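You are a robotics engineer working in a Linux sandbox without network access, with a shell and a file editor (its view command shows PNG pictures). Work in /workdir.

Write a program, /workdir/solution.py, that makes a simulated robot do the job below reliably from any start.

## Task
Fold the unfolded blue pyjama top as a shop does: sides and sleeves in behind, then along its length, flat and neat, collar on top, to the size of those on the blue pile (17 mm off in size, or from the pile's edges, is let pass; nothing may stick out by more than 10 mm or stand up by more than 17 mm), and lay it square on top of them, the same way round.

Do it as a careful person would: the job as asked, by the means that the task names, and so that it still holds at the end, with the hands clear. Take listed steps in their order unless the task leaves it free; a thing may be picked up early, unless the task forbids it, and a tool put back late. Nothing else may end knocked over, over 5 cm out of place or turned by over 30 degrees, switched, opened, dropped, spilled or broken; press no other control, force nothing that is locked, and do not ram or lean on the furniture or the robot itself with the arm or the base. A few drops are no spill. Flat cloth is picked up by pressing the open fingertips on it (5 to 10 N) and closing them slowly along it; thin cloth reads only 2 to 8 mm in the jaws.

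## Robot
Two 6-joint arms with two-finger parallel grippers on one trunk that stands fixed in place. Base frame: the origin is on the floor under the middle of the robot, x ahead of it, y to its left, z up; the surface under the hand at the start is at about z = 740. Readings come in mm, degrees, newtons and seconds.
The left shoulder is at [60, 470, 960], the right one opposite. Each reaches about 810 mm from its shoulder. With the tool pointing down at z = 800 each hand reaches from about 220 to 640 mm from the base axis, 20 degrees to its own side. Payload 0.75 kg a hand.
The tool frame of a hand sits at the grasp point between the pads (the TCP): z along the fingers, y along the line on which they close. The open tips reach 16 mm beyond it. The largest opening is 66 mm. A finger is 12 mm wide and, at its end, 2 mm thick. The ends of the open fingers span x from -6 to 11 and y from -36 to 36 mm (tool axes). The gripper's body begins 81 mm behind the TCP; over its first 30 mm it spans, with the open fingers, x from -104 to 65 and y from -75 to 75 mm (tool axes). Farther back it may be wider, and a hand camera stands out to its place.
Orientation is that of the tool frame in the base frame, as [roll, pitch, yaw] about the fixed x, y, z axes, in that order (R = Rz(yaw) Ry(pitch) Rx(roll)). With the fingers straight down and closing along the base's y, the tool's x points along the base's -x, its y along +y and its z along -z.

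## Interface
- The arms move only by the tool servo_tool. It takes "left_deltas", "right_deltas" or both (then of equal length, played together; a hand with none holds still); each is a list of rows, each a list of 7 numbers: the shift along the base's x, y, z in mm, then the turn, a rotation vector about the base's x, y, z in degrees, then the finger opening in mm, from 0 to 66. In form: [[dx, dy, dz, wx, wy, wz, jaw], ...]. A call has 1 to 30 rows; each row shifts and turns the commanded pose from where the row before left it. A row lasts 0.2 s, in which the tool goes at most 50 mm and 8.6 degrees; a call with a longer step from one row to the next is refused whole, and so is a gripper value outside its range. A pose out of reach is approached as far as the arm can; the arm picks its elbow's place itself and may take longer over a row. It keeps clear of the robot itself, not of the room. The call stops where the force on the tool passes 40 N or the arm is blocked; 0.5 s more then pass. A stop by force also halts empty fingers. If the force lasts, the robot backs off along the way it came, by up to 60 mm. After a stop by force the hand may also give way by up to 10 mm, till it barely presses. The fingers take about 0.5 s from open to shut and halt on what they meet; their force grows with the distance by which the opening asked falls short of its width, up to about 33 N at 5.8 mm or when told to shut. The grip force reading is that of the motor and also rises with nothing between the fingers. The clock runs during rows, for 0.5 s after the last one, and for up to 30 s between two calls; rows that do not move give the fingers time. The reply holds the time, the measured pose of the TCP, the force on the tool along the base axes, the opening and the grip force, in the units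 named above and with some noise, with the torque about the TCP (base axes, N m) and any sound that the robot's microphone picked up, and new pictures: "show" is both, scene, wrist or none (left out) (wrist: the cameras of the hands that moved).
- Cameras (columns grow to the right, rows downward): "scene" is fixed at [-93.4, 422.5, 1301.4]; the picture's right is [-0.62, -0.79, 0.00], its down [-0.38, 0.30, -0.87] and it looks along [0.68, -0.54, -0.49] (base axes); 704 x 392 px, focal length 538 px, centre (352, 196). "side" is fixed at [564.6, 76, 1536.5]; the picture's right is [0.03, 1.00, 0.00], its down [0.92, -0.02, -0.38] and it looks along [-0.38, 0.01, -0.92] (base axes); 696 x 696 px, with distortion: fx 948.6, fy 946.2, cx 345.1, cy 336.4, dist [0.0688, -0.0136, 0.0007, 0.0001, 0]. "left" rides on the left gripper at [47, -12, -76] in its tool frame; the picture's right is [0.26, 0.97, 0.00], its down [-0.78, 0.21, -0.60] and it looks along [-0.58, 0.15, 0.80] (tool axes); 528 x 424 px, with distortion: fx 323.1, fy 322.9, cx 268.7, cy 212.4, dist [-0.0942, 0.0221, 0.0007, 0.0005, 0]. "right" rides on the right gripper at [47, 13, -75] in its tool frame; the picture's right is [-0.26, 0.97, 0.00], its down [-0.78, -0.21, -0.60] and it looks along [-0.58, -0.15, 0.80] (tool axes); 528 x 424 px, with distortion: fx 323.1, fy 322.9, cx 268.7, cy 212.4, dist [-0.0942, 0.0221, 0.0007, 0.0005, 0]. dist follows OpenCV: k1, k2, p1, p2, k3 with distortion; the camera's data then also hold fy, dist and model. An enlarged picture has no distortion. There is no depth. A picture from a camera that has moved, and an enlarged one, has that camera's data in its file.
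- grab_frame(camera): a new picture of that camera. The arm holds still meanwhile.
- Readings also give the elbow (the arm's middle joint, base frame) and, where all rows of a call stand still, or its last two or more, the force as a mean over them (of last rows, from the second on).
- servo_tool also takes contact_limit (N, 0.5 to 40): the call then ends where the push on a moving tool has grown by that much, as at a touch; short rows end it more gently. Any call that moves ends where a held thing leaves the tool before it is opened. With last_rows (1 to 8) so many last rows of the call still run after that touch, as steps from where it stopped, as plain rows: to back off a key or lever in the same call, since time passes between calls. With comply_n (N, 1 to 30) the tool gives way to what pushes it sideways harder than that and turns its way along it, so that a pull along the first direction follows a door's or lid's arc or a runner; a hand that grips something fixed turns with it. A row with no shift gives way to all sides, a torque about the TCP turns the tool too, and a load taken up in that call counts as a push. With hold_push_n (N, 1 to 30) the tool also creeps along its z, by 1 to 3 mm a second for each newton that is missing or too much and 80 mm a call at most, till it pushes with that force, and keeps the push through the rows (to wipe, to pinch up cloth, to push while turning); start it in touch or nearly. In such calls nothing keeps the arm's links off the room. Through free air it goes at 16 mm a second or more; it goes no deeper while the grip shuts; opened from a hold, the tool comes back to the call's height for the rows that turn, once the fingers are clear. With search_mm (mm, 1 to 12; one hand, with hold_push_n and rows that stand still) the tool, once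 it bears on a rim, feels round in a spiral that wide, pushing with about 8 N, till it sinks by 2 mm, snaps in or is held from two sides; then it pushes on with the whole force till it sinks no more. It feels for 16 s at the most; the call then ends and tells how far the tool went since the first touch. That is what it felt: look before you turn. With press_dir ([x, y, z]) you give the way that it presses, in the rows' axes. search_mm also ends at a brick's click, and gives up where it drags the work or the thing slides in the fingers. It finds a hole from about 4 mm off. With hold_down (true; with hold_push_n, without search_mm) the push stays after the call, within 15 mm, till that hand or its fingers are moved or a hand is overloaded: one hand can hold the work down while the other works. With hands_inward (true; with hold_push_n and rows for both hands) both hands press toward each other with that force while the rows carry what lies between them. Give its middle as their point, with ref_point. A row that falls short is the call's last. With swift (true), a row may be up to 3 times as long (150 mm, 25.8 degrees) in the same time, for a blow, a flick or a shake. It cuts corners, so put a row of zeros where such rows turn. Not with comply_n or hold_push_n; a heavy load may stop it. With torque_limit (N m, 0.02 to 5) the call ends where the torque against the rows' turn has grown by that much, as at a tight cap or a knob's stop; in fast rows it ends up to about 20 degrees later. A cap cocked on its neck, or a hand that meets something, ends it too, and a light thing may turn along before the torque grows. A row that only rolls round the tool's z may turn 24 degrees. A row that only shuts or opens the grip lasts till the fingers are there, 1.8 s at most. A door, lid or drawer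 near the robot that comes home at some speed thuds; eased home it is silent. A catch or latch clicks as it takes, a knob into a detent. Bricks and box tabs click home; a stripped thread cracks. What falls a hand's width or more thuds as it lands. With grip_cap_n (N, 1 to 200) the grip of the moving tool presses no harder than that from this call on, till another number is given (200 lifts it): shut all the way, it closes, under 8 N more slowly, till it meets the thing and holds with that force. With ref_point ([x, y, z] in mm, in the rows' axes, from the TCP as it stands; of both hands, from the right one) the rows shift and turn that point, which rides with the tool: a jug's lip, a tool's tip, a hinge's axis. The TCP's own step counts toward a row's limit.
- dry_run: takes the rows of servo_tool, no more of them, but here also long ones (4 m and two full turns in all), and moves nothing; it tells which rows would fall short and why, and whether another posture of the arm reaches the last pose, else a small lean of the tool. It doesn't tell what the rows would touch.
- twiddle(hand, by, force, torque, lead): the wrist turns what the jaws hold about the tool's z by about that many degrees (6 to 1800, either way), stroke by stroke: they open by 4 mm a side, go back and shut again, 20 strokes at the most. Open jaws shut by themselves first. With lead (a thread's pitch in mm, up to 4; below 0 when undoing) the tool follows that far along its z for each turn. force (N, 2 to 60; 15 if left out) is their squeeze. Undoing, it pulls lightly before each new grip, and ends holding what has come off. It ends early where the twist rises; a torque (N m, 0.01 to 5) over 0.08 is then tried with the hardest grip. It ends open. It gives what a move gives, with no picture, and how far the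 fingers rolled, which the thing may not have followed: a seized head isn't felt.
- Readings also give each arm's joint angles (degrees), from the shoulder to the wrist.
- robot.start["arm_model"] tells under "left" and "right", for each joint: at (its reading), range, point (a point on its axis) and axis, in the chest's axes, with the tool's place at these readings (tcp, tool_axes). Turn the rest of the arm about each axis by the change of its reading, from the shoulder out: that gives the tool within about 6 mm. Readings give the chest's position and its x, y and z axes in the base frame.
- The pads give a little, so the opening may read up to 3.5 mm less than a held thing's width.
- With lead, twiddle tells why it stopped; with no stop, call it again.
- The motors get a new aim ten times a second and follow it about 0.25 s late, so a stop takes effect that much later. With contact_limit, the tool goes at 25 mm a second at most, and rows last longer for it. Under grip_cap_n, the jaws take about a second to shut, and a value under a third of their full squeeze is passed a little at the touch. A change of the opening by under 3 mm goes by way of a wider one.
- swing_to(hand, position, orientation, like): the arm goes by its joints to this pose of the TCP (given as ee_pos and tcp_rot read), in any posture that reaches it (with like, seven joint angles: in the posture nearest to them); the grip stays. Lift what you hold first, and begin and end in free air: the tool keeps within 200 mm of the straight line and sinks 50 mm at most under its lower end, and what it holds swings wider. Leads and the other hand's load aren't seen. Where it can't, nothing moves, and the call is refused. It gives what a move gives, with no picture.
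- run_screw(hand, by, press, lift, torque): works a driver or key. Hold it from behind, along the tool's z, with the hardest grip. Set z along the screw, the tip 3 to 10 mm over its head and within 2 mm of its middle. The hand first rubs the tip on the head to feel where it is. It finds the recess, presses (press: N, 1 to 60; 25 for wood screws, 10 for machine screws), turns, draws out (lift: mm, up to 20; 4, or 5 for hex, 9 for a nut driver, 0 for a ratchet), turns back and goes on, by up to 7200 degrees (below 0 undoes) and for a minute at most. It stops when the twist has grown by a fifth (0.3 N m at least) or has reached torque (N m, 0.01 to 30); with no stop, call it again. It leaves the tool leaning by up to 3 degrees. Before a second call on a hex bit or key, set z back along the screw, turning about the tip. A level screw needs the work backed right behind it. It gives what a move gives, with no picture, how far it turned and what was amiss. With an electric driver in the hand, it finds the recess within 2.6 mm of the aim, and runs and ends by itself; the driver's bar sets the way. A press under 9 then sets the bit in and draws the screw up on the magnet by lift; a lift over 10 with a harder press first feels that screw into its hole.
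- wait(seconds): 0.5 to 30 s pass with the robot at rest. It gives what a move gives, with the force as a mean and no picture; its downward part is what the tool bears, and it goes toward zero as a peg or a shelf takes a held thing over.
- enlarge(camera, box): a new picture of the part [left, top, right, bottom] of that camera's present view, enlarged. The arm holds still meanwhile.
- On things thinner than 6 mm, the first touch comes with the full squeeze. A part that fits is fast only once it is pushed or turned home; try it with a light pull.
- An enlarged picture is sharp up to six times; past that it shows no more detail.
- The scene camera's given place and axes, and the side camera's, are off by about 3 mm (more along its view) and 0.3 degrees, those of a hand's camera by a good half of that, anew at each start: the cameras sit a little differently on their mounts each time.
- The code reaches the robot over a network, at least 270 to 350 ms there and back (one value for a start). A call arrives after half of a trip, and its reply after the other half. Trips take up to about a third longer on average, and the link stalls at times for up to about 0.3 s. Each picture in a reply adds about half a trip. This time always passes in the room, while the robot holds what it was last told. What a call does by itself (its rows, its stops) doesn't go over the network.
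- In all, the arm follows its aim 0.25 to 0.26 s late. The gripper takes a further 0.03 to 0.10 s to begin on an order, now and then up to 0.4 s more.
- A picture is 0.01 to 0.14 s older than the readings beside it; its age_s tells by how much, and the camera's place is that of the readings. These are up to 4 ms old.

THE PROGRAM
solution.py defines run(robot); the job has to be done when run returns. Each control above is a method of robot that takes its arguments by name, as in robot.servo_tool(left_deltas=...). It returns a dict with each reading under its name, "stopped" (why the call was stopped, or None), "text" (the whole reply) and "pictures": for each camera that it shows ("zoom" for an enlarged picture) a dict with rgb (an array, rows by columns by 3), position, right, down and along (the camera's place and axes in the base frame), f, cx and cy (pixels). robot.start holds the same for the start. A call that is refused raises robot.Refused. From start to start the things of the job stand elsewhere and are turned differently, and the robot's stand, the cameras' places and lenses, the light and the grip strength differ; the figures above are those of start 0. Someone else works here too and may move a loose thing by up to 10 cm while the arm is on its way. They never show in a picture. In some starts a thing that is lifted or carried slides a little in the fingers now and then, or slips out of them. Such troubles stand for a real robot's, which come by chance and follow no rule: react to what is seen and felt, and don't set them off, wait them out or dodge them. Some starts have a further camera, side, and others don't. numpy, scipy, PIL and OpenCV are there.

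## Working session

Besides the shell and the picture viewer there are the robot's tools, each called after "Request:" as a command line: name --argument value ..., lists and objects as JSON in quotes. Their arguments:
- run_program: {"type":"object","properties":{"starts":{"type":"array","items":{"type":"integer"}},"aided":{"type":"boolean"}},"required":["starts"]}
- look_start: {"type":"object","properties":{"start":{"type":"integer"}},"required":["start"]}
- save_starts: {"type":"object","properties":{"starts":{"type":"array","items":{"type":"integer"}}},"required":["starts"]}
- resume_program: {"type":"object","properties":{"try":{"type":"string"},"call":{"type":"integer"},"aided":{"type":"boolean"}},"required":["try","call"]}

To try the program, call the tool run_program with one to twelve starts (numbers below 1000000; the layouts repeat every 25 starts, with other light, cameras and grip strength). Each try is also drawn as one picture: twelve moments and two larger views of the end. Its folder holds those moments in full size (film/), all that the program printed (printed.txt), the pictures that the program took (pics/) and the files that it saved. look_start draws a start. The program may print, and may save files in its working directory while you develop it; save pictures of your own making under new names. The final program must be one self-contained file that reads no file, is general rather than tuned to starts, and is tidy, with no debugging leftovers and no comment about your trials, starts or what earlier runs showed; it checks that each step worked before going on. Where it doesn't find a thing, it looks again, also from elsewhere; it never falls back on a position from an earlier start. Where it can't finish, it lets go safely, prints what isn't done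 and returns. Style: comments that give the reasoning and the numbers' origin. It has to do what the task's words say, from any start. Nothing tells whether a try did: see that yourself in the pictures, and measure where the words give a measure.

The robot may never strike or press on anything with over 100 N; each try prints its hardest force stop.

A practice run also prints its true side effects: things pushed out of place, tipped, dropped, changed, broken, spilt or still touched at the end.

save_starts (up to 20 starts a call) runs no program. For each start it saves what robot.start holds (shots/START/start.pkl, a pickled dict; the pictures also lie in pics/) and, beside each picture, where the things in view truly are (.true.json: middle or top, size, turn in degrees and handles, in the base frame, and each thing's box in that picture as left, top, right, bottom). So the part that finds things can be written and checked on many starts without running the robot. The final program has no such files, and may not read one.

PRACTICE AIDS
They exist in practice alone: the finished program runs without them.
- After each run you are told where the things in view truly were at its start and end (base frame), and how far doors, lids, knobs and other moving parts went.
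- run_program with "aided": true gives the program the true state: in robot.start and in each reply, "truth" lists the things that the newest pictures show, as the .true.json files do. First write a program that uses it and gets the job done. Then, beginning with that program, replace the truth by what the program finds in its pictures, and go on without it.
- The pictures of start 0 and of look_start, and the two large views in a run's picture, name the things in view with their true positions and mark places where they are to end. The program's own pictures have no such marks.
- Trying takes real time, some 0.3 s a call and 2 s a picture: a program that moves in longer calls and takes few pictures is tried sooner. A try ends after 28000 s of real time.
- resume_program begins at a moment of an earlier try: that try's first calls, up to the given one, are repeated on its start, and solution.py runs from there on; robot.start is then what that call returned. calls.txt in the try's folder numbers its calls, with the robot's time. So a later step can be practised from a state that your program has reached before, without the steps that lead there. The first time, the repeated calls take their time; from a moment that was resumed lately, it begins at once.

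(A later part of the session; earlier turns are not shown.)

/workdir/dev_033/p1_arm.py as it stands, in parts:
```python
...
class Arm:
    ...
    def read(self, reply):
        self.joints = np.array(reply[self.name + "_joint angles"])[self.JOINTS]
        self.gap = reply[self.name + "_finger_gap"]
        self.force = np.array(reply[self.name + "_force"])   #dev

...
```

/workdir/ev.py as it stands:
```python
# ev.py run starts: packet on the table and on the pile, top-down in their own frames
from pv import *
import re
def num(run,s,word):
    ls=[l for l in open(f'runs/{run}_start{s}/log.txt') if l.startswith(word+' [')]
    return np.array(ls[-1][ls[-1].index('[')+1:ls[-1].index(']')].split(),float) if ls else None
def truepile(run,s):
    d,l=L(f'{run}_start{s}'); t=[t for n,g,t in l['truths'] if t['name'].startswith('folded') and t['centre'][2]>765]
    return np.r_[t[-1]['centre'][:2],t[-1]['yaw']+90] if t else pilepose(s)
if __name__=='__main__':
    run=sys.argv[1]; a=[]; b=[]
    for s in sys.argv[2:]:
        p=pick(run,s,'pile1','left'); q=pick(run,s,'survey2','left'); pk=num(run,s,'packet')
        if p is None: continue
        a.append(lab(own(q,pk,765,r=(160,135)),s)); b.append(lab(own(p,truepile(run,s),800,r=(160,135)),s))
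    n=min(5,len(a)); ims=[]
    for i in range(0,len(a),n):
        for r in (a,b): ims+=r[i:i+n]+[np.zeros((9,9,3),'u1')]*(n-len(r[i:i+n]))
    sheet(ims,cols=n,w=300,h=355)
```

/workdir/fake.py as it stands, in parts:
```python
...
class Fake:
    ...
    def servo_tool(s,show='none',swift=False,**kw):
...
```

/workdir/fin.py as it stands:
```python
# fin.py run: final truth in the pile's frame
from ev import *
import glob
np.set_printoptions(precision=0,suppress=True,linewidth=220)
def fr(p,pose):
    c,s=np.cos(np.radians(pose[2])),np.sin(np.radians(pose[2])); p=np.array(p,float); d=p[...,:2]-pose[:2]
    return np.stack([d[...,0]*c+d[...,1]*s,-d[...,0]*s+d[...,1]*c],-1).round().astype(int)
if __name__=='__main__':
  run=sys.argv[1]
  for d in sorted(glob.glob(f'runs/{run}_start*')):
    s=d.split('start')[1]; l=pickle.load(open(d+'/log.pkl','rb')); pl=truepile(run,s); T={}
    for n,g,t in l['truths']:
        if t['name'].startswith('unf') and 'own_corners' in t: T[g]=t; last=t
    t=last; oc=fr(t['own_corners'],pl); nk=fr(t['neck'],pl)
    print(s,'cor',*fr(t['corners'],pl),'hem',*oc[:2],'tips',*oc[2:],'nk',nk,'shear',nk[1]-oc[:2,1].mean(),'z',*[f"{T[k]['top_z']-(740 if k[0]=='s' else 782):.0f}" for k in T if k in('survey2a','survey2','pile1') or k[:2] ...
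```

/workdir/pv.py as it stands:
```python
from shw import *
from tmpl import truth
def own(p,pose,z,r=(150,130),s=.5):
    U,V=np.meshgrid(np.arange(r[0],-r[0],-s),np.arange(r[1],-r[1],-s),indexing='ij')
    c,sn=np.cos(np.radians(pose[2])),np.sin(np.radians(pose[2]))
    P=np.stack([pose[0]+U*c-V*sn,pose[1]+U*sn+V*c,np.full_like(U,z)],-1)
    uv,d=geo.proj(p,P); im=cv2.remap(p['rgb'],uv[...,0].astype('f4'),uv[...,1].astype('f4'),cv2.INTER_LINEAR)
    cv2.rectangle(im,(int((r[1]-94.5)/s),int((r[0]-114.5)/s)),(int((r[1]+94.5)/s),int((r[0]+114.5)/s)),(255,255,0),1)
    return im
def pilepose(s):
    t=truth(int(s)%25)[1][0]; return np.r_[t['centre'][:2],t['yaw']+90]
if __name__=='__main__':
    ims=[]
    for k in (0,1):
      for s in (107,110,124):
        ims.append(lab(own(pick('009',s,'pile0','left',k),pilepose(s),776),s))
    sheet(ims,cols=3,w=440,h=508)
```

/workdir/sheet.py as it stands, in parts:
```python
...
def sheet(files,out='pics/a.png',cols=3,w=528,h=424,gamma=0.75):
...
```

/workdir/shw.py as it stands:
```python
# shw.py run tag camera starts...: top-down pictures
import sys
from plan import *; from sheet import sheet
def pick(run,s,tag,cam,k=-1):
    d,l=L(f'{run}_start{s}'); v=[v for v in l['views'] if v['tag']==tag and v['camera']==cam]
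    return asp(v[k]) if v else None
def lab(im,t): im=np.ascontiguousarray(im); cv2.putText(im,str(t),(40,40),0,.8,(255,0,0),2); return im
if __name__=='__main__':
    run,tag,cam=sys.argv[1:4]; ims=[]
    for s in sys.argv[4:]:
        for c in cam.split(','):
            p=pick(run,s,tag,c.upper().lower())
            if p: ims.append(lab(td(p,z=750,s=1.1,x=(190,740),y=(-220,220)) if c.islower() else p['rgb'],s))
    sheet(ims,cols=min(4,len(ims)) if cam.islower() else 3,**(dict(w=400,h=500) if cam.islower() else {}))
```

View /workdir/pics/a.png

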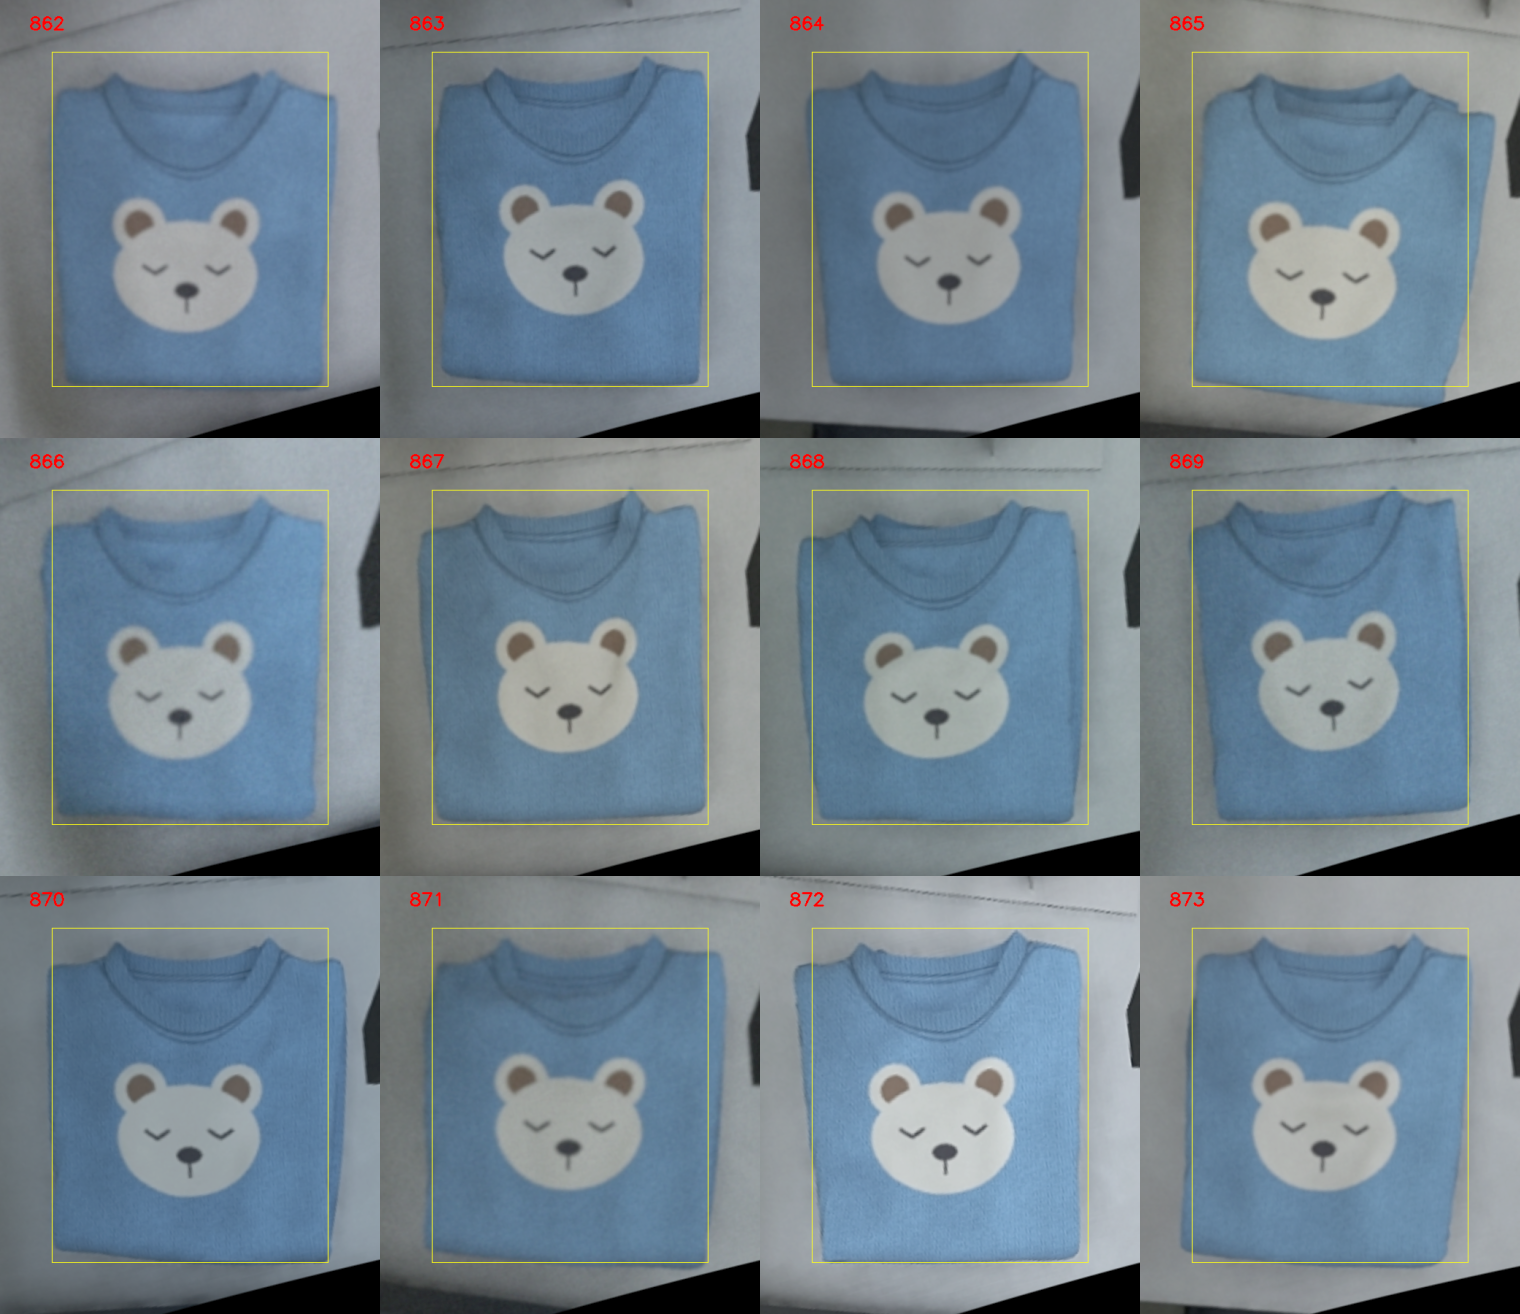

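```bash
cd /workdir && cut -c1-150 runs/034_start865/calls.txt | sed -n 1,100p | awk '{printf "%s\n",$0}' | cut -c1-110 | sed -n 15,75p; ls runs/034_start865 runs/034_start865/pics | head -80 | tr '\n' ' '
```

```text
15 37.1 s servo_tool
16 38.0 s grab_frame
17 40.6 s servo_tool
18 42.1 s servo_tool
19 44.2 s servo_tool
20 47.0 s servo_tool
21 48.7 s servo_tool
22 50.2 s servo_tool
23 51.9 s servo_tool
24 55.2 s servo_tool
25 57.0 s servo_tool
26 58.5 s servo_tool
27 61.5 s servo_tool
28 63.8 s servo_tool
29 64.8 s grab_frame
30 67.2 s servo_tool
31 68.7 s servo_tool
32 70.5 s servo_tool
33 73.4 s servo_tool
34 75.1 s servo_tool
35 76.6 s servo_tool
36 78.1 s servo_tool
37 80.3 s servo_tool
38 81.3 s grab_frame
39 83.8 s servo_tool
40 85.2 s servo_tool
41 87.1 s servo_tool
42 89.9 s servo_tool
43 91.6 s servo_tool
44 94.7 s servo_tool
45 96.6 s servo_tool
46 98.2 s servo_tool
47 101.0 s servo_tool
48 102.7 s servo_tool
49 103.6 s grab_frame
50 108.2 s servo_tool
51 109.7 s servo_tool
52 111.7 s servo_tool
53 114.5 s servo_tool
54 116.2 s servo_tool
55 118.7 s servo_tool
56 119.7 s grab_frame
57 122.6 s servo_tool
58 124.1 s servo_tool
59 125.8 s servo_tool
60 127.7 s servo_tool
61 130.6 s servo_tool
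62 136.2 s servo_tool
63 137.2 s grab_frame
64 138.9 s servo_tool
65 141.4 s servo_tool
66 145.2 s servo_tool
67 146.6 s servo_tool
68 148.7 s servo_tool
69 151.5 s servo_tool
70 153.6 s servo_tool
71 155.2 s servo_tool
72 157.9 s servo_tool
73 159.7 s servo_tool
74 162.1 s servo_tool
75 163.6 s servo_tool
runs/034_start865: calls.txt film film.png pics printed.txt solution.py  runs/034_start865/pics: 000_left.json 000_left.png 000_right.json 000_right.png 000_scene.json 000_scene.png 000_side.json 000_side.png 001_left.json 001_left.png 001_right.json 001_right.png 002_left.json 002_left.png 002_right.json 002_right.png 003_left.json 003_left.png 003_right.json 003_right.png 005_left.json 005_left.png 006_left.json 006_left.png 006_right.json 006_right.png 006_scene.json 006_scene.png 011_left.json 011_left.png 011_right.json 011_right.png 011_scene.json 011_scene.png 012_side.json 012_side.png 013_left.json 013_left.png 013_right.json 013_right.png 013_scene.json 013_scene.png 018_left.json 018_left.png 018_right.json 018_right.png 018_scene.json 018_scene.png 019_side.json 019_side.png 021_left.json 021_left.png 021_right.json 021_right.png 035_left.json 035_left.png 035_right.json 035_right.png 035_scene.json 035_scene.png 036_side.json 036_side.png 038_right.json 038_right.png 046_left.json 046_left.png 046_right.json 046_right.png 046_scene.json 046_scene.png 047_side.json 
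```

View /workdir/runs/034_start865/film.png

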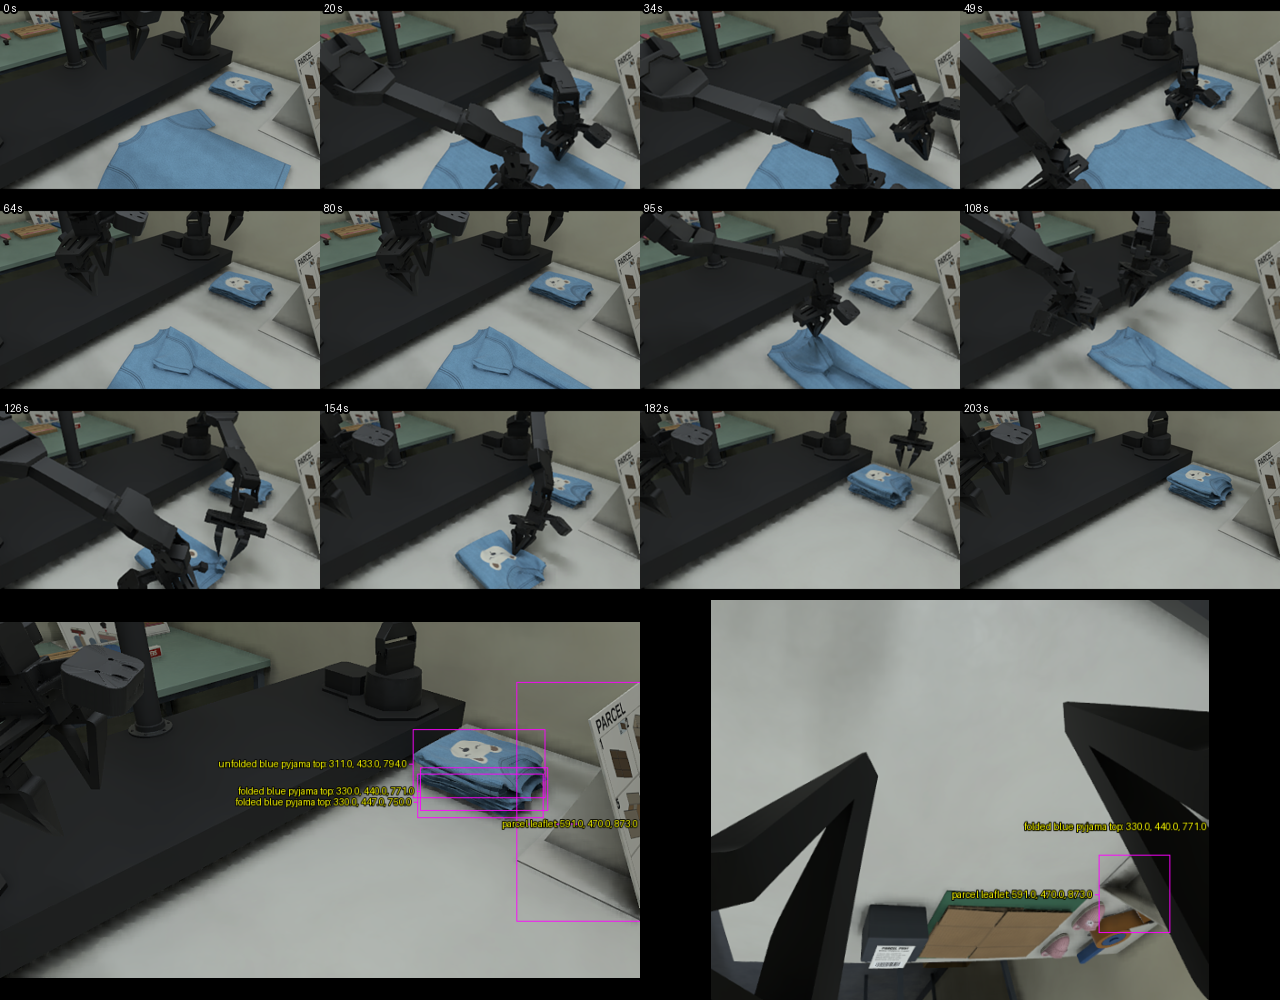

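```bash
cd /workdir && ls runs/034_start865/pics | grep right.png | tr '\n' ' '; python3 - <<'E'
from pv import *
import json
ims=[]
def crop(im): return cv2.resize(im[20:260,130:430],None,fx=1.3,fy=1.3)
for f in ('021','038','049'):
    try: ims.append(lab(crop(cv2.imread(f'runs/034_start865/pics/{f}_right.png')[:,:,::-1]),'865 '+f))
    except Exception as e: print(f,e)
for r,s in (('029',761),('024',637),('029',756),('026',679),('033',850),('033',852),('033',853),('033',854),('033',855)):
    p=pick(r,s,'hover','right',0); ims.append(lab(crop(p['rgb']),f'{s}'))
sheet(ims,cols=4,w=390,h=312)
E
```

```text
000_right.png 001_right.png 002_right.png 003_right.png 006_right.png 011_right.png 013_right.png 018_right.png 021_right.png 035_right.png 038_right.png 046_right.png 049_right.png 060_right.png 064_right.png 069_right.png 077_right.png 
```

View /workdir/pics/a.png

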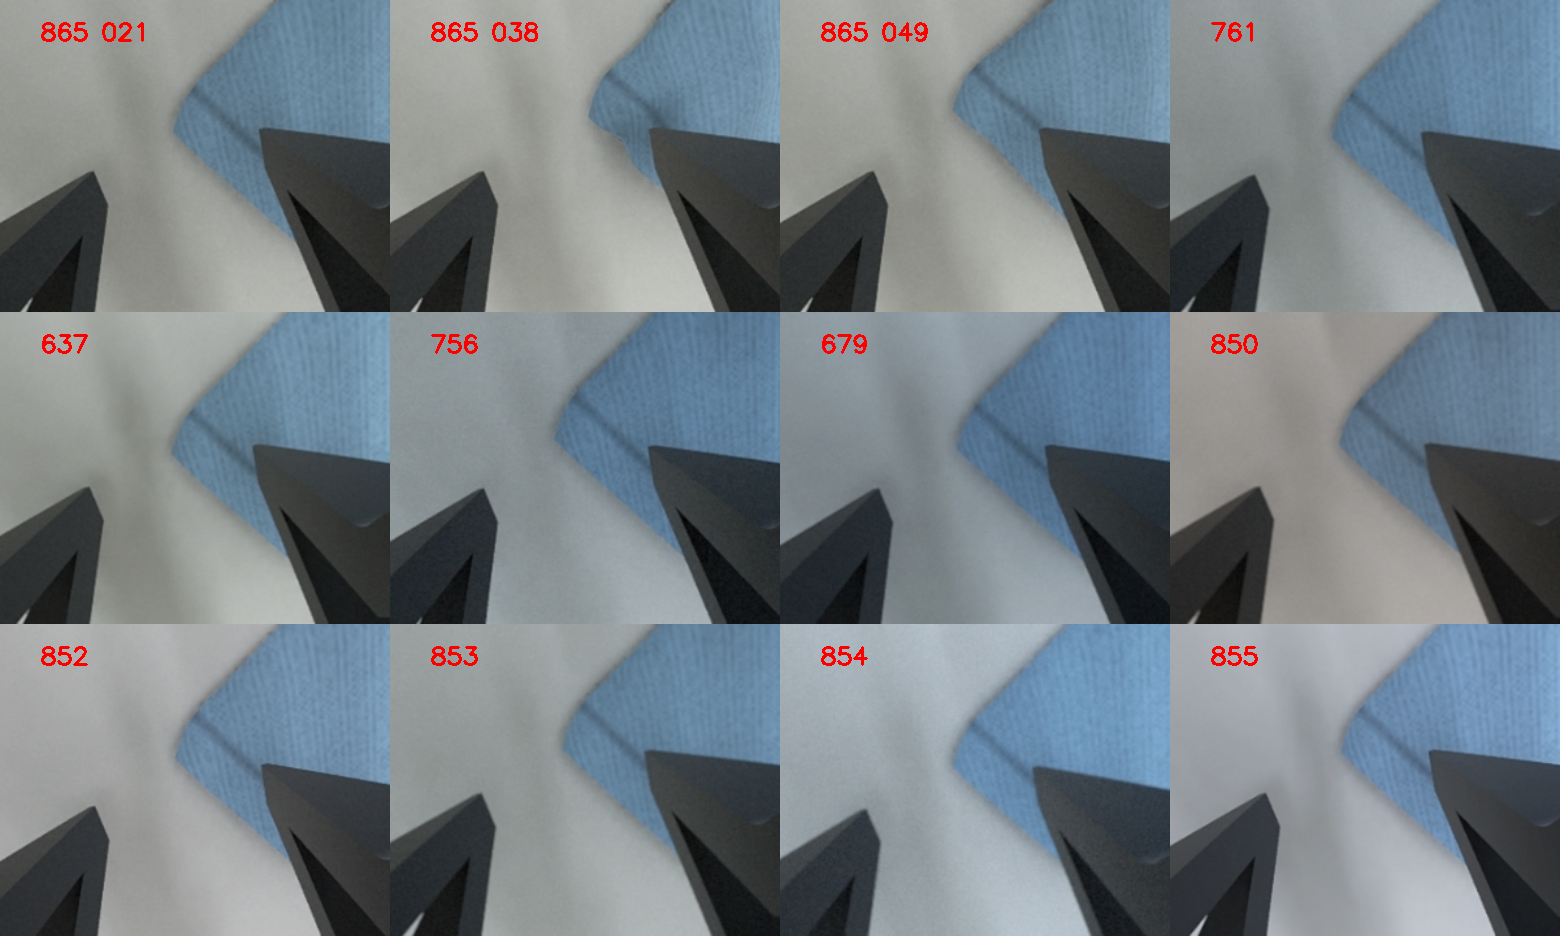

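```bash
cd /workdir && for r in 029_start761 024_start637 029_start756 026_start679 017_start301 015_start223 011_start120 011_start101 015_start210 026_start675 033_start852 033_start853; do echo == $r; grep -m1 -A7 " close |" runs/$r/log.txt | sed -E 's/e=\[[^]]*\] F=\[[^]]*\] //g; s/neck.*top/top/; s/rt[0-9]+ //' | cut -c1-150; done
```

```text
== 029_start761
#21 47.6s close_on close | l [373.1 183.9 741.3] gap=2.3 | r [ 379.7 -296.6  740.8] gap=0.4
   truth [[700, 114, 742], [698, -219, 742], [364, -300, 740], [357, 187, 741]] top 753.0 open 1.0
#22 49.1s grip letgo | r [ 378.4 -313.5  755.8] gap=40.5
   truth [[700, 114, 742], [698, -219, 742], [357, -299, 741], [358, 187, 741]] top 754.0 open 1.0
#23 50.5s grip letgo | r [ 378.8 -313.3  801.5] gap=40.5
   truth [[700, 114, 742], [698, -219, 742], [357, -299, 741], [358, 186, 741]] top 754.0 open 1.0
#24 53.7s fold_side over | l [377.6 -77.6 798.4] gap=2.2
   truth [[704, 51, 747], [698, -219, 742], [357, -299, 741], [363, -75, 798]] top 808.0 open 0.82
== 024_start637
#21 48.6s close_on close | l [374.3 211.  739.9] gap=2.6 | r [ 379.2 -263.2  740.5] gap=0.6
   truth [[712, 134, 742], [711, -199, 742], [376, -273, 740], [372, 207, 740]] top 753.0 open 1.0
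#22 50.1s grip letgo | r [ 377.5 -280.7  758.3] gap=40.3
   truth [[712, 134, 742], [711, -199, 742], [373, -274, 741], [372, 206, 740]] top 755.0 open 1.0
#23 51.6s grip letgo | r [ 376.8 -281.4  803.9] gap=40.3
#24 54.8s fold_side over | l [378.3 -49.4 802.2] gap=2.6
   truth [[714, 69, 746], [711, -199, 742], [373, -274, 741], [371, -55, 802]] top 810.0 open 0.82
#25 56.7s fold_side over | l [348.3 -79.  756.5] gap=2.6
== 029_start756
#21 47.8s close_on close | l [371.8 188.3 740.3] gap=2.6 | r [ 366.3 -291.6  739.6] gap=0.8
   truth [[703, 119, 742], [697, -214, 742], [362, -289, 740], [361, 192, 741]] top 751.0 open 1.0
#22 49.2s grip letgo | r [ 363.6 -308.5  754. ] gap=39.8
   truth [[703, 119, 742], [697, -214, 742], [360, -286, 741], [361, 191, 741]] top 756.0 open 1.0
#23 50.7s grip letgo | r [ 365.7 -307.8  799.9] gap=39.8
#24 53.9s fold_side over | l [369.8 -74.9 797.3] gap=2.6
   truth [[705, 53, 746], [697, -214, 742], [360, -286, 741], [363, -71, 798]] top 807.0 open 0.8
#25 55.8s fold_side over | l [ 343.3 -104.9  758. ] gap=2.6
== 026_start679
#21 47.8s close_on close | l [371.9 192.8 740.3] gap=2.5 | r [ 376.7 -285.8  739.5] gap=0.9
   truth [[712, 124, 742], [712, -209, 742], [375, -290, 740], [369, 194, 741]] top 751.0 open 1.0
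#22 49.2s grip letgo | r [ 377.9 -299.7  758.2] gap=40.0
   truth [[712, 124, 742], [712, -209, 742], [373, -288, 741], [369, 194, 741]] top 756.0 open 1.0
#23 50.5s grip letgo | r [ 377.1 -301.6  801.3] gap=40.0
#24 53.8s fold_side over | l [376.1 -66.7 800.8] gap=2.5
   truth [[715, 57, 746], [712, -209, 742], [373, -288, 741], [373, -67, 802]] top 811.0 open 0.82
#25 55.6s fold_side over | l [ 348.3 -100.   759.4] gap=2.5
== 017_start301
#14 32.9s pinch close | l [367.7 225.5 742.7] gap=2.4 | r [ 389.1 -255.   742.2] gap=1.0
   truth [[703, 158, 742], [709, -175, 742], [380, -260, 741], [361, 222, 741]] top 753.0 open 1.0
#15 34.7s let_go letgo | r [ 389.9 -275.1  753.8] gap=39.9
   truth [[703, 158, 742], [709, -175, 742], [374, -260, 742], [361, 222, 741]] top 754.0 open 1.0
#16 36.2s let_go letgo | r [ 390.1 -274.6  804.6] gap=39.9
   truth [[703, 158, 742], [709, -175, 742], [374, -260, 742], [361, 221, 741]] top 754.0 open 1.0
#17 37.4s hover hover | r [ 390.6 -267.4  779.8] gap=39.9
   truth [[703, 158, 742], [709, -175, 742], [374, -260, 742], [362, 221, 741]] top 754.0 open 1.0
== 015_start223
#14 31.9s pinch close | l [354.3 176.9 740.1] gap=2.2 | r [ 363.3 -295.5  740.3] gap=1.0
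   truth [[678, 119, 742], [690, -213, 742], [354, -300, 740], [343, 173, 741]] top 752.0 open 1.0
#15 33.7s fold_sides over | r [ 365.4 -272.   779.5] gap=0.2 STOP stopped in row 4 (right hand): the held thing left the tool; the commanded pose 
   truth [[678, 119, 742], [690, -213, 742], [352, -306, 741], [343, 172, 741]] top 753.0 open 1.0
Traceback (most recent call last):
  File "solution.py", line 757, in run
    try: main(spy)
         ~~~~^^^^^
== 011_start120
#12 27.6s pinch close | l [354.7 214.6 740.7] gap=2.5 | r [ 352.4 -260.6  741. ] gap=1.1
   truth [[674, 155, 742], [687, -178, 742], [345, -262, 741], [346, 217, 741]] top 753.0 open 1.0
#13 31.2s fold_sides over | r [351.4  -0.4 787.5] gap=1.1
   truth [[674, 155, 742], [689, -116, 751], [346, -4, 785], [347, 216, 741]] top 794.0 open 0.81
#14 33.2s fold_sides over2 | r [327.3  26.8 757.4] gap=1.1
   truth [[674, 154, 742], [676, -97, 749], [322, 22, 754], [347, 216, 741]] top 766.0 open 0.76
#15 35.0s fold_sides open | r [328.6  39.2 755.3] gap=30.0
   truth [[674, 154, 742], [677, -98, 748], [336, 29, 759], [347, 216, 741]] top 766.0 open 0.78
== 011_start101
#12 27.6s pinch close | l [337.9 219.6 740.6] gap=2.8 | r [ 377.4 -257.8  742.4] gap=1.2
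   truth [[679, 162, 742], [692, -171, 742], [369, -263, 741], [332, 217, 741]] top 750.0 open 1.0
#13 29.5s fold_sides over | r [359.    0.9 808.8] gap=0.8
   truth [[679, 162, 742], [694, -103, 752], [355, -5, 807], [332, 216, 741]] top 818.0 open 0.81
#14 31.6s fold_sides over2 | r [331.   26.2 758.4] gap=0.8
   truth [[679, 162, 742], [686, -84, 747], [327, 20, 757], [332, 215, 741]] top 769.0 open 0.77
#15 33.0s fold_sides open | r [330.4  39.8 757.8] gap=29.8
   truth [[679, 162, 742], [686, -84, 747], [336, 22, 753], [332, 215, 741]] top 768.0 open 0.78
== 015_start210
#14 33.2s pinch close | l [346.6 216.2 741. ] gap=2.0 | r [ 355.9 -261.6  741.8] gap=1.2
   truth [[685, 146, 742], [685, -187, 742], [349, -265, 740], [338, 216, 740]] top 752.0 open 1.0
#15 35.0s fold_sides over | r [ 355.1 -238.9  775.2] gap=0.0 STOP stopped in row 3 (right hand): the held thing left the tool; the commanded pose 
   truth [[685, 146, 742], [685, -187, 742], [346, -269, 741], [338, 215, 741]] top 752.0 open 1.0
Traceback (most recent call last):
  File "solution.py", line 757, in run
    try: main(spy)
         ~~~~^^^^^
== 026_start675
#21 48.0s close_on close | l [377.4 219.  740.2] gap=1.3 | r [ 376.6 -259.1  740.5] gap=2.4
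   truth [[707, 138, 742], [701, -195, 742], [361, -263, 741], [366, 220, 741]] top 752.0 open 1.0
#22 51.2s fold_side over | r [381.5  -0.  803.6] gap=2.2
   truth [[707, 138, 742], [707, -135, 751], [371, -4, 803], [367, 219, 741]] top 812.0 open 0.82
#23 53.0s fold_side over | r [350.5  30.3 757.5] gap=2.4
   truth [[707, 137, 742], [691, -106, 752], [340, 28, 757], [367, 218, 741]] top 767.0 open 0.75
#24 54.5s fold_side open | r [352.   43.3 758.7] gap=30.4
   truth [[707, 137, 742], [691, -106, 751], [353, 35, 753], [367, 218, 741]] top 766.0 open 0.75
== 033_start852
#21 48.5s close_on close | l [376.7 210.  741.8] gap=2.5 | r [ 376.6 -266.3  738.6] gap=1.6
   truth [[702, 137, 742], [706, -194, 742], [366, -275, 740], [364, 206, 741]] top 753.0 open 1.0
#22 51.9s fold_side over | r [377.9  -5.9 802.4] gap=1.6
   truth [[702, 137, 742], [709, -134, 751], [371, -15, 803], [364, 206, 741]] top 810.0 open 0.82
#23 53.7s fold_side over | r [347.3  24.7 756.5] gap=1.6
   truth [[703, 137, 742], [694, -113, 750], [342, 15, 756], [365, 205, 741]] top 768.0 open 0.77
#24 55.2s fold_side open | r [346.4  37.4 757.4] gap=29.7
   truth [[703, 137, 742], [694, -114, 748], [358, 17, 759], [365, 205, 741]] top 767.0 open 0.78
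== 033_start853
#21 48.5s close_on close | l [379.5 184.  739.9] gap=2.4 | r [ 378.9 -294.   739.6] gap=2.4
   truth [[710, 112, 742], [710, -220, 742], [369, -296, 741], [368, 186, 741]] top 753.0 open 1.0
#22 51.7s fold_side over | r [382.7 -30.7 802.5] gap=2.4
   truth [[710, 112, 742], [713, -158, 749], [373, -33, 802], [369, 185, 741]] top 811.0 open 0.81
#23 53.5s fold_side over | r [353.2  -3.3 756.1] gap=2.4
   truth [[710, 111, 742], [697, -132, 753], [344, -6, 755], [369, 184, 741]] top 767.0 open 0.75
#24 55.0s fold_side open | r [353.7   8.6 756.5] gap=30.3
   truth [[710, 111, 742], [697, -133, 752], [355, -1, 754], [369, 184, 741]] top 767.0 open 0.76
```

```bash
cd /workdir && cat t_rot.py; python3 t_rot.py 033 2>&1 | tail -20; grep -A1 -E " (hang|bring|lay3|open3|pile1) \|" runs/033_start855/log.txt | sed -E 's/e=\[[^]]*\] F=\[[^]]*\] //g; s/rt[0-9]+ //' | cut -c1-170
```

```text
from fin import *
import re
np.set_printoptions(precision=1)
rows=[]
for run in sys.argv[1:]:
  for d in sorted(glob.glob(f'runs/{run}_start*')):
    s=d.split('start')[1]; l=pickle.load(open(d+'/log.pkl','rb')); pl=truepile(run,s); T={}
    for n,g,t in l['truths']:
        if t['name'].startswith('unf') and 'own_corners' in t: T[g]=t
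    pk=num(run,s,'packet'); pd=num(run,s,'placed')
    if pd is None: continue
    def ang(t): h=np.array(t['own_corners'])[:2,:2]; v=h[0]-h[1]; return np.degrees(np.arctan2(v[1],v[0]))-90
    def cang(t):
        c=np.array(t['corners'])[:,:2]; a=[np.degrees(np.arctan2(*(c[(i+1)%4]-c[i])[::-1])) for i in range(4)]; return a
    def rel(a,b): return (np.array(a)-b+45)%90-45
    t0=T['survey2']; t1=T['pile3']
    gap=float(re.findall(r'gap=([\d.]+)',[x for x in open(d+'/log.txt') if ' bring ' in x][-1])[0])
    oc=fr(t0['own_corners'],pk); nk=fr(t0['neck'],pk); c0=fr(t0['corners'],pk)
    print(s,f'pile {pl[2]:5.1f} pk {pk[2]:5.1f} {pk[3]:.0f}x{pk[4]:.0f} gap {gap:4.1f} | hem0 {ang(t0)-pk[2]:5.1f} bring {ang(T["bring"])-pl[2]:6.1f} end {ang(t1)-pl[2]:5.1f} | sides0 {rel(cang(t0),pk[2]).mean():5.1f} end {rel(cang(t1),pl[2]).mean():5.1f} | placed',pd[:3], 'mid',fr(t0['centre'],pk))
    rows.append([pd[2],pd[1],pd[0],pl[2],pk[2],pk[3],pk[4],gap,ang(t0)-pk[2],ang(T["bring"])-pl[2],ang(t1)-pl[2],rel(cang(t0),pk[2]).mean(),rel(cang(t1),pl[2]).mean(),pl[0],pl[1]])
R=np.array(rows); np.set_printoptions(precision=2); print('rot v u pileyaw pkyaw L W gap hem0 bring hemend s0 send px py'); print(R.mean(0)); print(R.std(0)); print(np.corrcoef(R.T)[:3])
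def reg(y,cols,names):
    A=np.c_[np.ones(len(R)),cols]; b=np.linalg.lstsq(A,y,rcond=None)[0]; print(names,b,'resid sd',round((y-A@b).std(),2))
reg(R[:,1],np.c_[R[:,6]-189],'v~W'); reg(R[:,1],np.c_[R[:,6]-189,R[:,7]-8],'v~W,gap'); reg(R[:,1],np.c_[R[:,6]-189,R[:,7]-8,R[:,3]],'v~W,gap,yaw')
reg(R[:,2],np.c_[R[:,3],R[:,5]-225],'u~yaw,L'); reg(R[:,0],np.c_[R[:,3],R[:,7]-8,R[:,6]-189],'rot~yaw,gap,W')
853 pile   8.0 pk  -0.5 222x190 gap  8.5 | hem0  -0.6 bring    3.3 end  -3.4 | sides0   1.0 end  -3.0 | placed [-6.7  0.5 -4.8] mid [-12  -2]
854 pile  13.0 pk   1.4 226x178 gap  7.3 | hem0  -0.2 bring    6.5 end   3.3 | sides0   1.9 end   2.9 | placed [-2.4  6.   1.2] mid [-7 -1]
855 pile  20.0 pk   2.1 226x208 gap  6.1 | hem0  -3.1 bring   -0.3 end  -1.0 | sides0   1.1 end  -2.7 | placed [-3.3 -4.9 -1.4] mid [-16   1]
856 pile  -6.0 pk  -2.1 228x181 gap  8.5 | hem0  -1.0 bring    6.0 end -10.8 | sides0  -0.8 end  -7.5 | placed [-6.6  1.6 -6. ] mid [-10   4]
857 pile  15.0 pk  -2.4 230x191 gap  6.4 | hem0  -0.5 bring    8.6 end  -1.1 | sides0   0.2 end  -1.8 | placed [-1.3 -0.3 -0.8] mid [-17  -1]
858 pile  -7.0 pk  -0.5 230x174 gap  5.3 | hem0  -0.8 bring   16.8 end   3.2 | sides0   2.0 end   5.1 | placed [0.6 3.5 2. ] mid [-11  -7]
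859 pile  19.0 pk  -1.7 225x191 gap  6.5 | hem0  -0.9 bring    8.1 end   4.9 | sides0   0.9 end   4.0 | placed [2.3 1.8 4.8] mid [-8 -7]
860 pile   1.0 pk  -3.1 226x190 gap  7.8 | hem0   3.1 bring   17.4 end   4.3 | sides0   2.3 end  -1.3 | placed [-1.1 -0.8 -1. ] mid [-9 -1]
861 pile  -6.0 pk  -0.7 220x178 gap  6.6 | hem0  -0.1 bring   16.2 end   2.0 | sides0   1.5 end  -0.9 | placed [-2.8 -2.8  0.3] mid [-16   1]
rot v u pileyaw pkyaw L W gap hem0 bring hemend s0 send px py
[ -0.55   0.65  -2.3    5.    -0.69 225.74 186.35   7.2   -0.05  11.     1.2    1.16  -0.47 343.09 391.45]
[ 2.86  3.43  2.56 14.21  1.64  3.24  9.02  1.05  1.9   7.29  4.89  0.94  3.46 18.22 12.26]
[[ 1.    0.28  0.9   0.28  0.16 -0.03 -0.17 -0.58 -0.03  0.24  0.8   0.38  0.91 -0.11  0.13]
 [ 0.28  1.    0.09  0.34  0.23 -0.03 -0.67  0.23 -0.18 -0.12  0.25 -0.19  0.5   0.17 -0.07]
 [ 0.9   0.09  1.    0.07 -0.17  0.27 -0.05 -0.63  0.2   0.42  0.71  0.44  0.78 -0.09  0.15]]
v~W [-0.02 -0.26] resid sd 2.55
v~W,gap [ 0.41 -0.25  0.52] resid sd 2.49
v~W,gap,yaw [-0.55 -0.32  0.49  0.15] resid sd 1.49
u~yaw,L [-2.6   0.02  0.24] resid sd 2.44
rot~yaw,gap,W [-2.56  0.08 -1.65 -0.11] resid sd 1.99
#53 121.4s take_packet hang | l [409.2  29.5 821.3] gap=6.1
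   truth [[478, 70, 793], [493, -84, 745], [442, 17, 795], [427, -42, 745]] neck [511.0, -13.0, 760.0] top 842.0 open 0.24
--
#54 123.8s lay_on_pile bring | l [380.6 236.6 814.6] gap=6.1
   truth [[436, 290, 782], [490, 139, 745], [415, 231, 788], [415, 167, 745]] neck [490.0, 215.0, 759.0] top 835.0 open 0.25
--
#55 125.4s lay_on_pile lay3 | l [347.8 329.8 863.1] gap=6.1
   truth [[391, 390, 824], [452, 274, 745], [381, 328, 829], [375, 298, 753]] neck [446.0, 343.0, 778.0] top 882.0 open 0.21
#56 127.8s lay_on_pile lay3 | l [304.8 458.8 837.9] gap=6.1
   truth [[360, 492, 794], [423, 341, 786], [341, 439, 816], [345, 369, 787]] neck [410.0, 419.0, 785.0] top 858.0 open 0.26
#57 129.2s put_down lay3 | l [299.5 471.9 796.8] gap=6.1
   truth [[369, 498, 799], [422, 342, 787], [339, 447, 795], [345, 371, 787]] neck [411.0, 422.0, 783.0] top 823.0 open 0.28
#58 130.8s put_down open3 | l [293.  489.2 801.8] gap=50.2
   truth [[371, 498, 798], [422, 342, 786], [339, 446, 796], [345, 370, 787]] neck [412.0, 421.0, 784.0] top 822.0 open 0.29
#59 132.9s put_down open3 | l [286.2 516.3 877.3] gap=50.2
#60 135.4s look_down_on pile1 | l [ 329.9  376.2 1120.4] gap=66.1
#61 139.2s pat_flat t_0 | l [294.6 452.7 844.3] gap=29.9
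```

```bash
cd /workdir && cat > t_rot2.py <<'E'
from fin import *
import re
np.set_printoptions(precision=2,suppress=True,linewidth=200)
skip={'753','756','758','776','779','801','804','808','805','806','757'}
U={'026':6,'028':-10,'029':-4,'030':-10,'031':-10,'033':-9}
rows=[]
for run in sys.argv[1:]:
  for d in sorted(glob.glob(f'runs/{run}_start*')):
    s=d.split('start')[1]
    pk=num(run,s,'packet'); pd=num(run,s,'placed')
    if pd is None or s in skip: continue
    pl=num(run,s,'pile'); txt=open(d+'/log.txt').read().split('\n')
    gaps=[float(re.findall(r'gap=([\d.]+)',[x for x in txt if w in x][-1])[0]) for w in (' close |',' hang |',' bring |')]
    rows.append([pd[2],pd[1],pd[0],pl[2],pk[2],pk[3]-225,pk[4]-189,*(np.array(gaps)-7),pl[0]-345,pl[1]-400,U.get(run,-9)+10,int(run)])
R=np.array(rows); N='rot v u pileyaw pkyaw L W gapc gaph gapb px py U'.split(); print(len(R),N); print(R.mean(0)); print(R.std(0)); print(np.corrcoef(R.T)[:3])
def reg(y,*c):
    A=np.c_[np.ones(len(R)),R[:,[N.index(k) for k in c]]]; Y=R[:,N.index(y)]; b=np.linalg.lstsq(A,Y,rcond=None)[0]; r=Y-A@b
    print(y,c,b,'se',np.sqrt(np.diag(np.linalg.inv(A.T@A)))*r.std(),'sd',Y.std().round(2),'->',r.std().round(2))
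reg('rot','gaph'); reg('rot','gaph','pileyaw'); reg('rot','gaph','pileyaw','W','pkyaw','L','U'); reg('v','W'); reg('v','W','pileyaw','gaph'); reg('u','gaph','L','pileyaw')
o=np.argsort(R[:,0]); print(R[o[:5]]); print(R[o[-4:]])
E
python3 t_rot2.py 028 029 030 031 033
```

```text
44 ['rot', 'v', 'u', 'pileyaw', 'pkyaw', 'L', 'W', 'gapc', 'gaph', 'gapb', 'px', 'py', 'U']
[-0.77  0.09 -2.55  2.68 -0.2   0.14 -1.96  0.85  0.14  0.08 -3.8   5.39  1.34 30.09]
[ 2.49  3.21  3.1  13.81  2.54  3.05  7.33  1.15  1.19  1.13 17.34 32.81  2.24  1.89]
[[ 1.    0.1   0.73  0.05  0.13 -0.07 -0.08 -0.3  -0.3  -0.33 -0.12  0.2   0.05 -0.06]
 [ 0.1   1.    0.01 -0.02 -0.11 -0.12 -0.03  0.14  0.15  0.18 -0.13 -0.08 -0.08 -0.09]
 [ 0.73  0.01  1.   -0.25  0.    0.21  0.02 -0.29 -0.29 -0.31 -0.14  0.27 -0.13 -0.06]]
rot ('gaph',) [-0.68 -0.62] se [0.36 0.3 ] sd 2.49 -> 2.37
rot ('gaph', 'pileyaw') [-0.66 -0.65 -0.01] se [0.37 0.31 0.03] sd 2.49 -> 2.37
rot ('gaph', 'pileyaw', 'W', 'pkyaw', 'L', 'U') [-0.87 -0.86 -0.03 -0.02  0.14 -0.04  0.22] se [0.42 0.33 0.03 0.05 0.15 0.12 0.17] sd 2.49 -> 2.29
v ('W',) [ 0.07 -0.01] se [0.5  0.07] sd 3.21 -> 3.21
v ('W', 'pileyaw', 'gaph') [-0.01 -0.01  0.01  0.43] se [0.51 0.07 0.04 0.42] sd 3.21 -> 3.17
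u ('gaph', 'L', 'pileyaw') [-2.24 -1.    0.14 -0.07] se [0.43 0.36 0.14 0.03] sd 3.1 -> 2.74
[[ -6.    1.6  -6.6  -7.5  -2.1   3.5  -8.    1.8   1.5   1.5  16.7 -10.6   1.   33. ]
 [ -5.   -2.9  -9.9  18.8   5.2  -4.1  -2.1   3.6   2.6   2.3 -10.7  -2.6   6.   29. ]
 [ -4.8   0.5  -6.7   7.8  -0.5  -3.5   1.    1.8   1.5   1.5  11.4 -23.2   1.   33. ]
 [ -4.3   3.5  -5.2  -0.1  -2.8   4.5   5.9   2.2   1.8   1.8  -5.  -14.9   6.   29. ]
 [ -4.3  -1.1  -1.8   6.7   0.9  -1.4  -1.    0.3  -0.5  -0.5 -15.8  39.    0.   30. ]]
[[  2.4  -0.3   3.4   5.5  -0.5   1.1  -2.4  -0.6  -1.5  -1.5  -4.7 -16.1   0.   28. ]
 [  3.8  -0.6   0.4  18.9   7.8  -2.2 -11.6   1.4   0.5   0.5 -19.5  11.4   6.   29. ]
 [  4.   -3.4   3.8 -25.7  -2.7   1.8  -0.8   2.6   2.1   1.4 -11.6   6.6   6.   29. ]
 [  4.8   1.8   2.3  18.9  -1.7   0.    1.7   0.   -0.5  -0.5 -18.5  11.2   1.   33. ]]
```

```bash
cd /workdir && sed -n 17,25p runs/033_start850/calls.txt; cat > solution.py <<'E'
import numpy as np
def run(robot):
    def go(tag, rows, **k):
        r = robot.servo_tool(right_deltas=[list(map(float, x)) for x in rows], show='scene', **k)
        t = [t for t in r.get('truth', []) if t['name'].startswith('unf')]
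        print(tag, r['right_ee_pos'], r['right_finger_gap'], r['stopped'], t and (np.round(t[0]['own_corners'][2]).tolist(), t[0]['top_z']))
        return t and t[0]['top_z'] < 775
    up = lambda j: [[0, 0, 25, 0, 0, 0, j]] * 2 + [[0, 0, 0, 0, 0, 0, j]]
    down = lambda j: [[0, 0, -20, 0, 0, 0, j]] * 2 + [[0, 0, 0, 0, 0, 0, j]]
    P = dict(hold_push_n=4., press_dir=[0, 0, -1])
    go('open pressed', [[0, -5, 0, 0, 0, 0, j] for j in (10, 20, 30, 40)] + [[0, 0, 0, 0, 0, 0, 40]] * 2, **P)
    if go('up', up(40) + [[0, 0, 10, 0, 0, 0, 40]]): return
    if go('shake z', [[0, 0, s, 0, 0, 0, 40] for s in (-35, 35, -35, 35, -35, 35, 0, 0)], swift=True): return
    if go('jaws', [[0, 0, 0, 0, 0, 0, j] for j in (0, 0, 0, 0, 66, 66, 66, 66, 40, 40)]): return
    for tag, d in (('inward', (0, 6)), ('outward', (0, -6)), ('ahead', (5, 0)), ('back', (-5, 0))):
        robot.servo_tool(right_deltas=down(40), show='none')
        robot.servo_tool(right_deltas=[[0, 0, 0, 0, 0, 0, 40]] * 10 + [[*d, 0, 0, 0, 0, 40]] * 3, show='none', **P)
        if go(tag, up(40) + [[0, 0, 10, 0, 0, 0, 40]]): return
    if go('twist', [[0, 0, 0, 0, 0, s, 40] for s in [8] * 6 + [-8] * 12 + [8] * 6 + [0]]): return
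E
```

```text
17 40.9 s servo_tool
18 42.3 s servo_tool
19 44.3 s servo_tool
20 47.2 s servo_tool
21 48.8 s servo_tool
22 50.3 s servo_tool
23 51.7 s servo_tool
24 55.0 s servo_tool
25 56.8 s servo_tool
```

Request:
resume_program --try "033_start850" --call 21 --aided true

```text
start 850: the program ran to its end; ended at 53 s after 2 calls; force stops 0; side effects: pyjama top is still touched; picture: runs/035_start850/film.png
truly, at the start (base frame, mm): unfolded blue pyjama top middle [436.0, 49.0, 742.0], its own corners (two of the hem, then the upper outer ends) [[648.0, 240.0, 742.0], [684.0, -91.0, 742.0], [349.0, -214.0, 743.0], [295.0, 288.0, 743.0]], the middle of its top edge [234.0, 27.0, 742.0], 100% lying open; folded blue pyjama top middle [361.0, 475.0, 771.0], turned -84.0 degrees; folded blue pyjama top middle [361.0, 482.0, 750.0], turned -87.0 degrees
truly, at the end (base frame, mm): unfolded blue pyjama top middle [482.0, -26.0, 742.0], its own corners (two of the hem, then the upper outer ends) [[712.0, 139.0, 742.0], [709.0, -194.0, 742.0], [370.0, -267.0, 742.0], [371.0, 215.0, 740.0]], the middle of its top edge [285.0, -25.0, 742.0], 100% lying open; folded blue pyjama top middle [361.0, 475.0, 771.0], turned -84.0 degrees; folded blue pyjama top middle [361.0, 482.0, 750.0], turned -87.0 degrees; parcel leaflet middle [641.0, 520.0, 873.0], turned 90.0 degrees
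truly, parts that move: small brown box left top flap turns from 90 (shut) to 0 (open) degrees: 0 at the start, 0 to 0 on the way, 0 at the end; small brown box front top flap turns from 90 (shut) to 0 (open) degrees: 0 at the start, 0 to 0 on the way, 0 at the end; small brown box back top flap turns from 90 (shut) to 0 (open) degrees: 0 at the start, 0 to 0 on the way, 0 at the end; small brown box right top flap turns from 90 (shut) to 0 (open) degrees: -0 at the start, -0 to -0 on the way, -0 at the end; small brown box left wall turns from 90 (shut) to 0 (open) degrees: 2 at the start, 2 to 2 on the way, 2 at the end; small brown box back wall turns from 90 (shut) to 0 (open) degrees: 178 at the start, 178 to 178 on the way, 178 at the end; small brown box front bottom flap turns from 90 (shut) to 0 (open) degrees: 0 at the start, 0 to 0 on the way, 0 at the end; small brown box left bottom flap turns from 90 (shut) to 0 (open) degrees: 0 at the start, 0 to 0 on the way, 0 at the end
open pressed [380.8, -280.4, 759.1] 39.9 None ([374.0, -264.0, 741.0], 754.0)
up [372.7, -285.9, 808.0] 39.9 None ([370.0, -267.0, 742.0], 754.0)
```

```bash
cd /workdir && python3 - <<'E'
s=open('solution.py').read()
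a=s.index("    go('open pressed'"); b=s.index("    if go('shake z'")
s=s[:a]+"    if go('as is', [[0, 0, 0, 0, 0, 0, 40]]): return\n"+s[b:]
open('solution.py','w').write(s)
E
```

```text
(no output)
```

Request:
resume_program --try "033_start850" --call 23 --aided true

```text
start 850: the program ran to its end; ended at 92 s after 16 calls; force stops 0; side effects: pyjama top is still touched; picture: runs/036_start850/film.png
truly, at the start (base frame, mm): unfolded blue pyjama top middle [436.0, 49.0, 742.0], its own corners (two of the hem, then the upper outer ends) [[648.0, 240.0, 742.0], [684.0, -91.0, 742.0], [349.0, -214.0, 743.0], [295.0, 288.0, 743.0]], the middle of its top edge [234.0, 27.0, 742.0], 100% lying open; folded blue pyjama top middle [361.0, 475.0, 771.0], turned -84.0 degrees; folded blue pyjama top middle [361.0, 482.0, 750.0], turned -87.0 degrees
truly, at the end (base frame, mm): unfolded blue pyjama top middle [471.0, -40.0, 744.0], its own corners (two of the hem, then the upper outer ends) [[705.0, 116.0, 742.0], [691.0, -217.0, 742.0], [376.0, -268.0, 791.0], [372.0, 213.0, 740.0]], the middle of its top edge [278.0, -32.0, 742.0], 100% lying open; folded blue pyjama top middle [361.0, 475.0, 771.0], turned -84.0 degrees; folded blue pyjama top middle [361.0, 482.0, 750.0], turned -87.0 degrees; parcel leaflet middle [641.0, 520.0, 873.0], turned 90.0 degrees
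as is [377.8, -281.5, 818.6] 40.3 None ([372.0, -270.0, 802.0], 808.0)
shake z [375.4, -282.9, 818.6] 40.3 None ([369.0, -272.0, 802.0], 807.0)
jaws [376.5, -282.1, 820.2] 39.9 None ([374.0, -265.0, 802.0], 809.0)
inward [378.1, -266.6, 814.0] 39.9 None ([375.0, -249.0, 797.0], 803.0)
outward [376.1, -285.2, 808.9] 39.9 None ([374.0, -268.0, 792.0], 798.0)
ahead [391.0, -285.1, 804.9] 39.9 None ([388.0, -268.0, 788.0], 794.0)
back [376.0, -284.3, 801.7] 39.9 None ([371.0, -270.0, 786.0], 791.0)
twist [378.6, -282.1, 805.7] 39.9 None ([376.0, -268.0, 791.0], 793.0)
```

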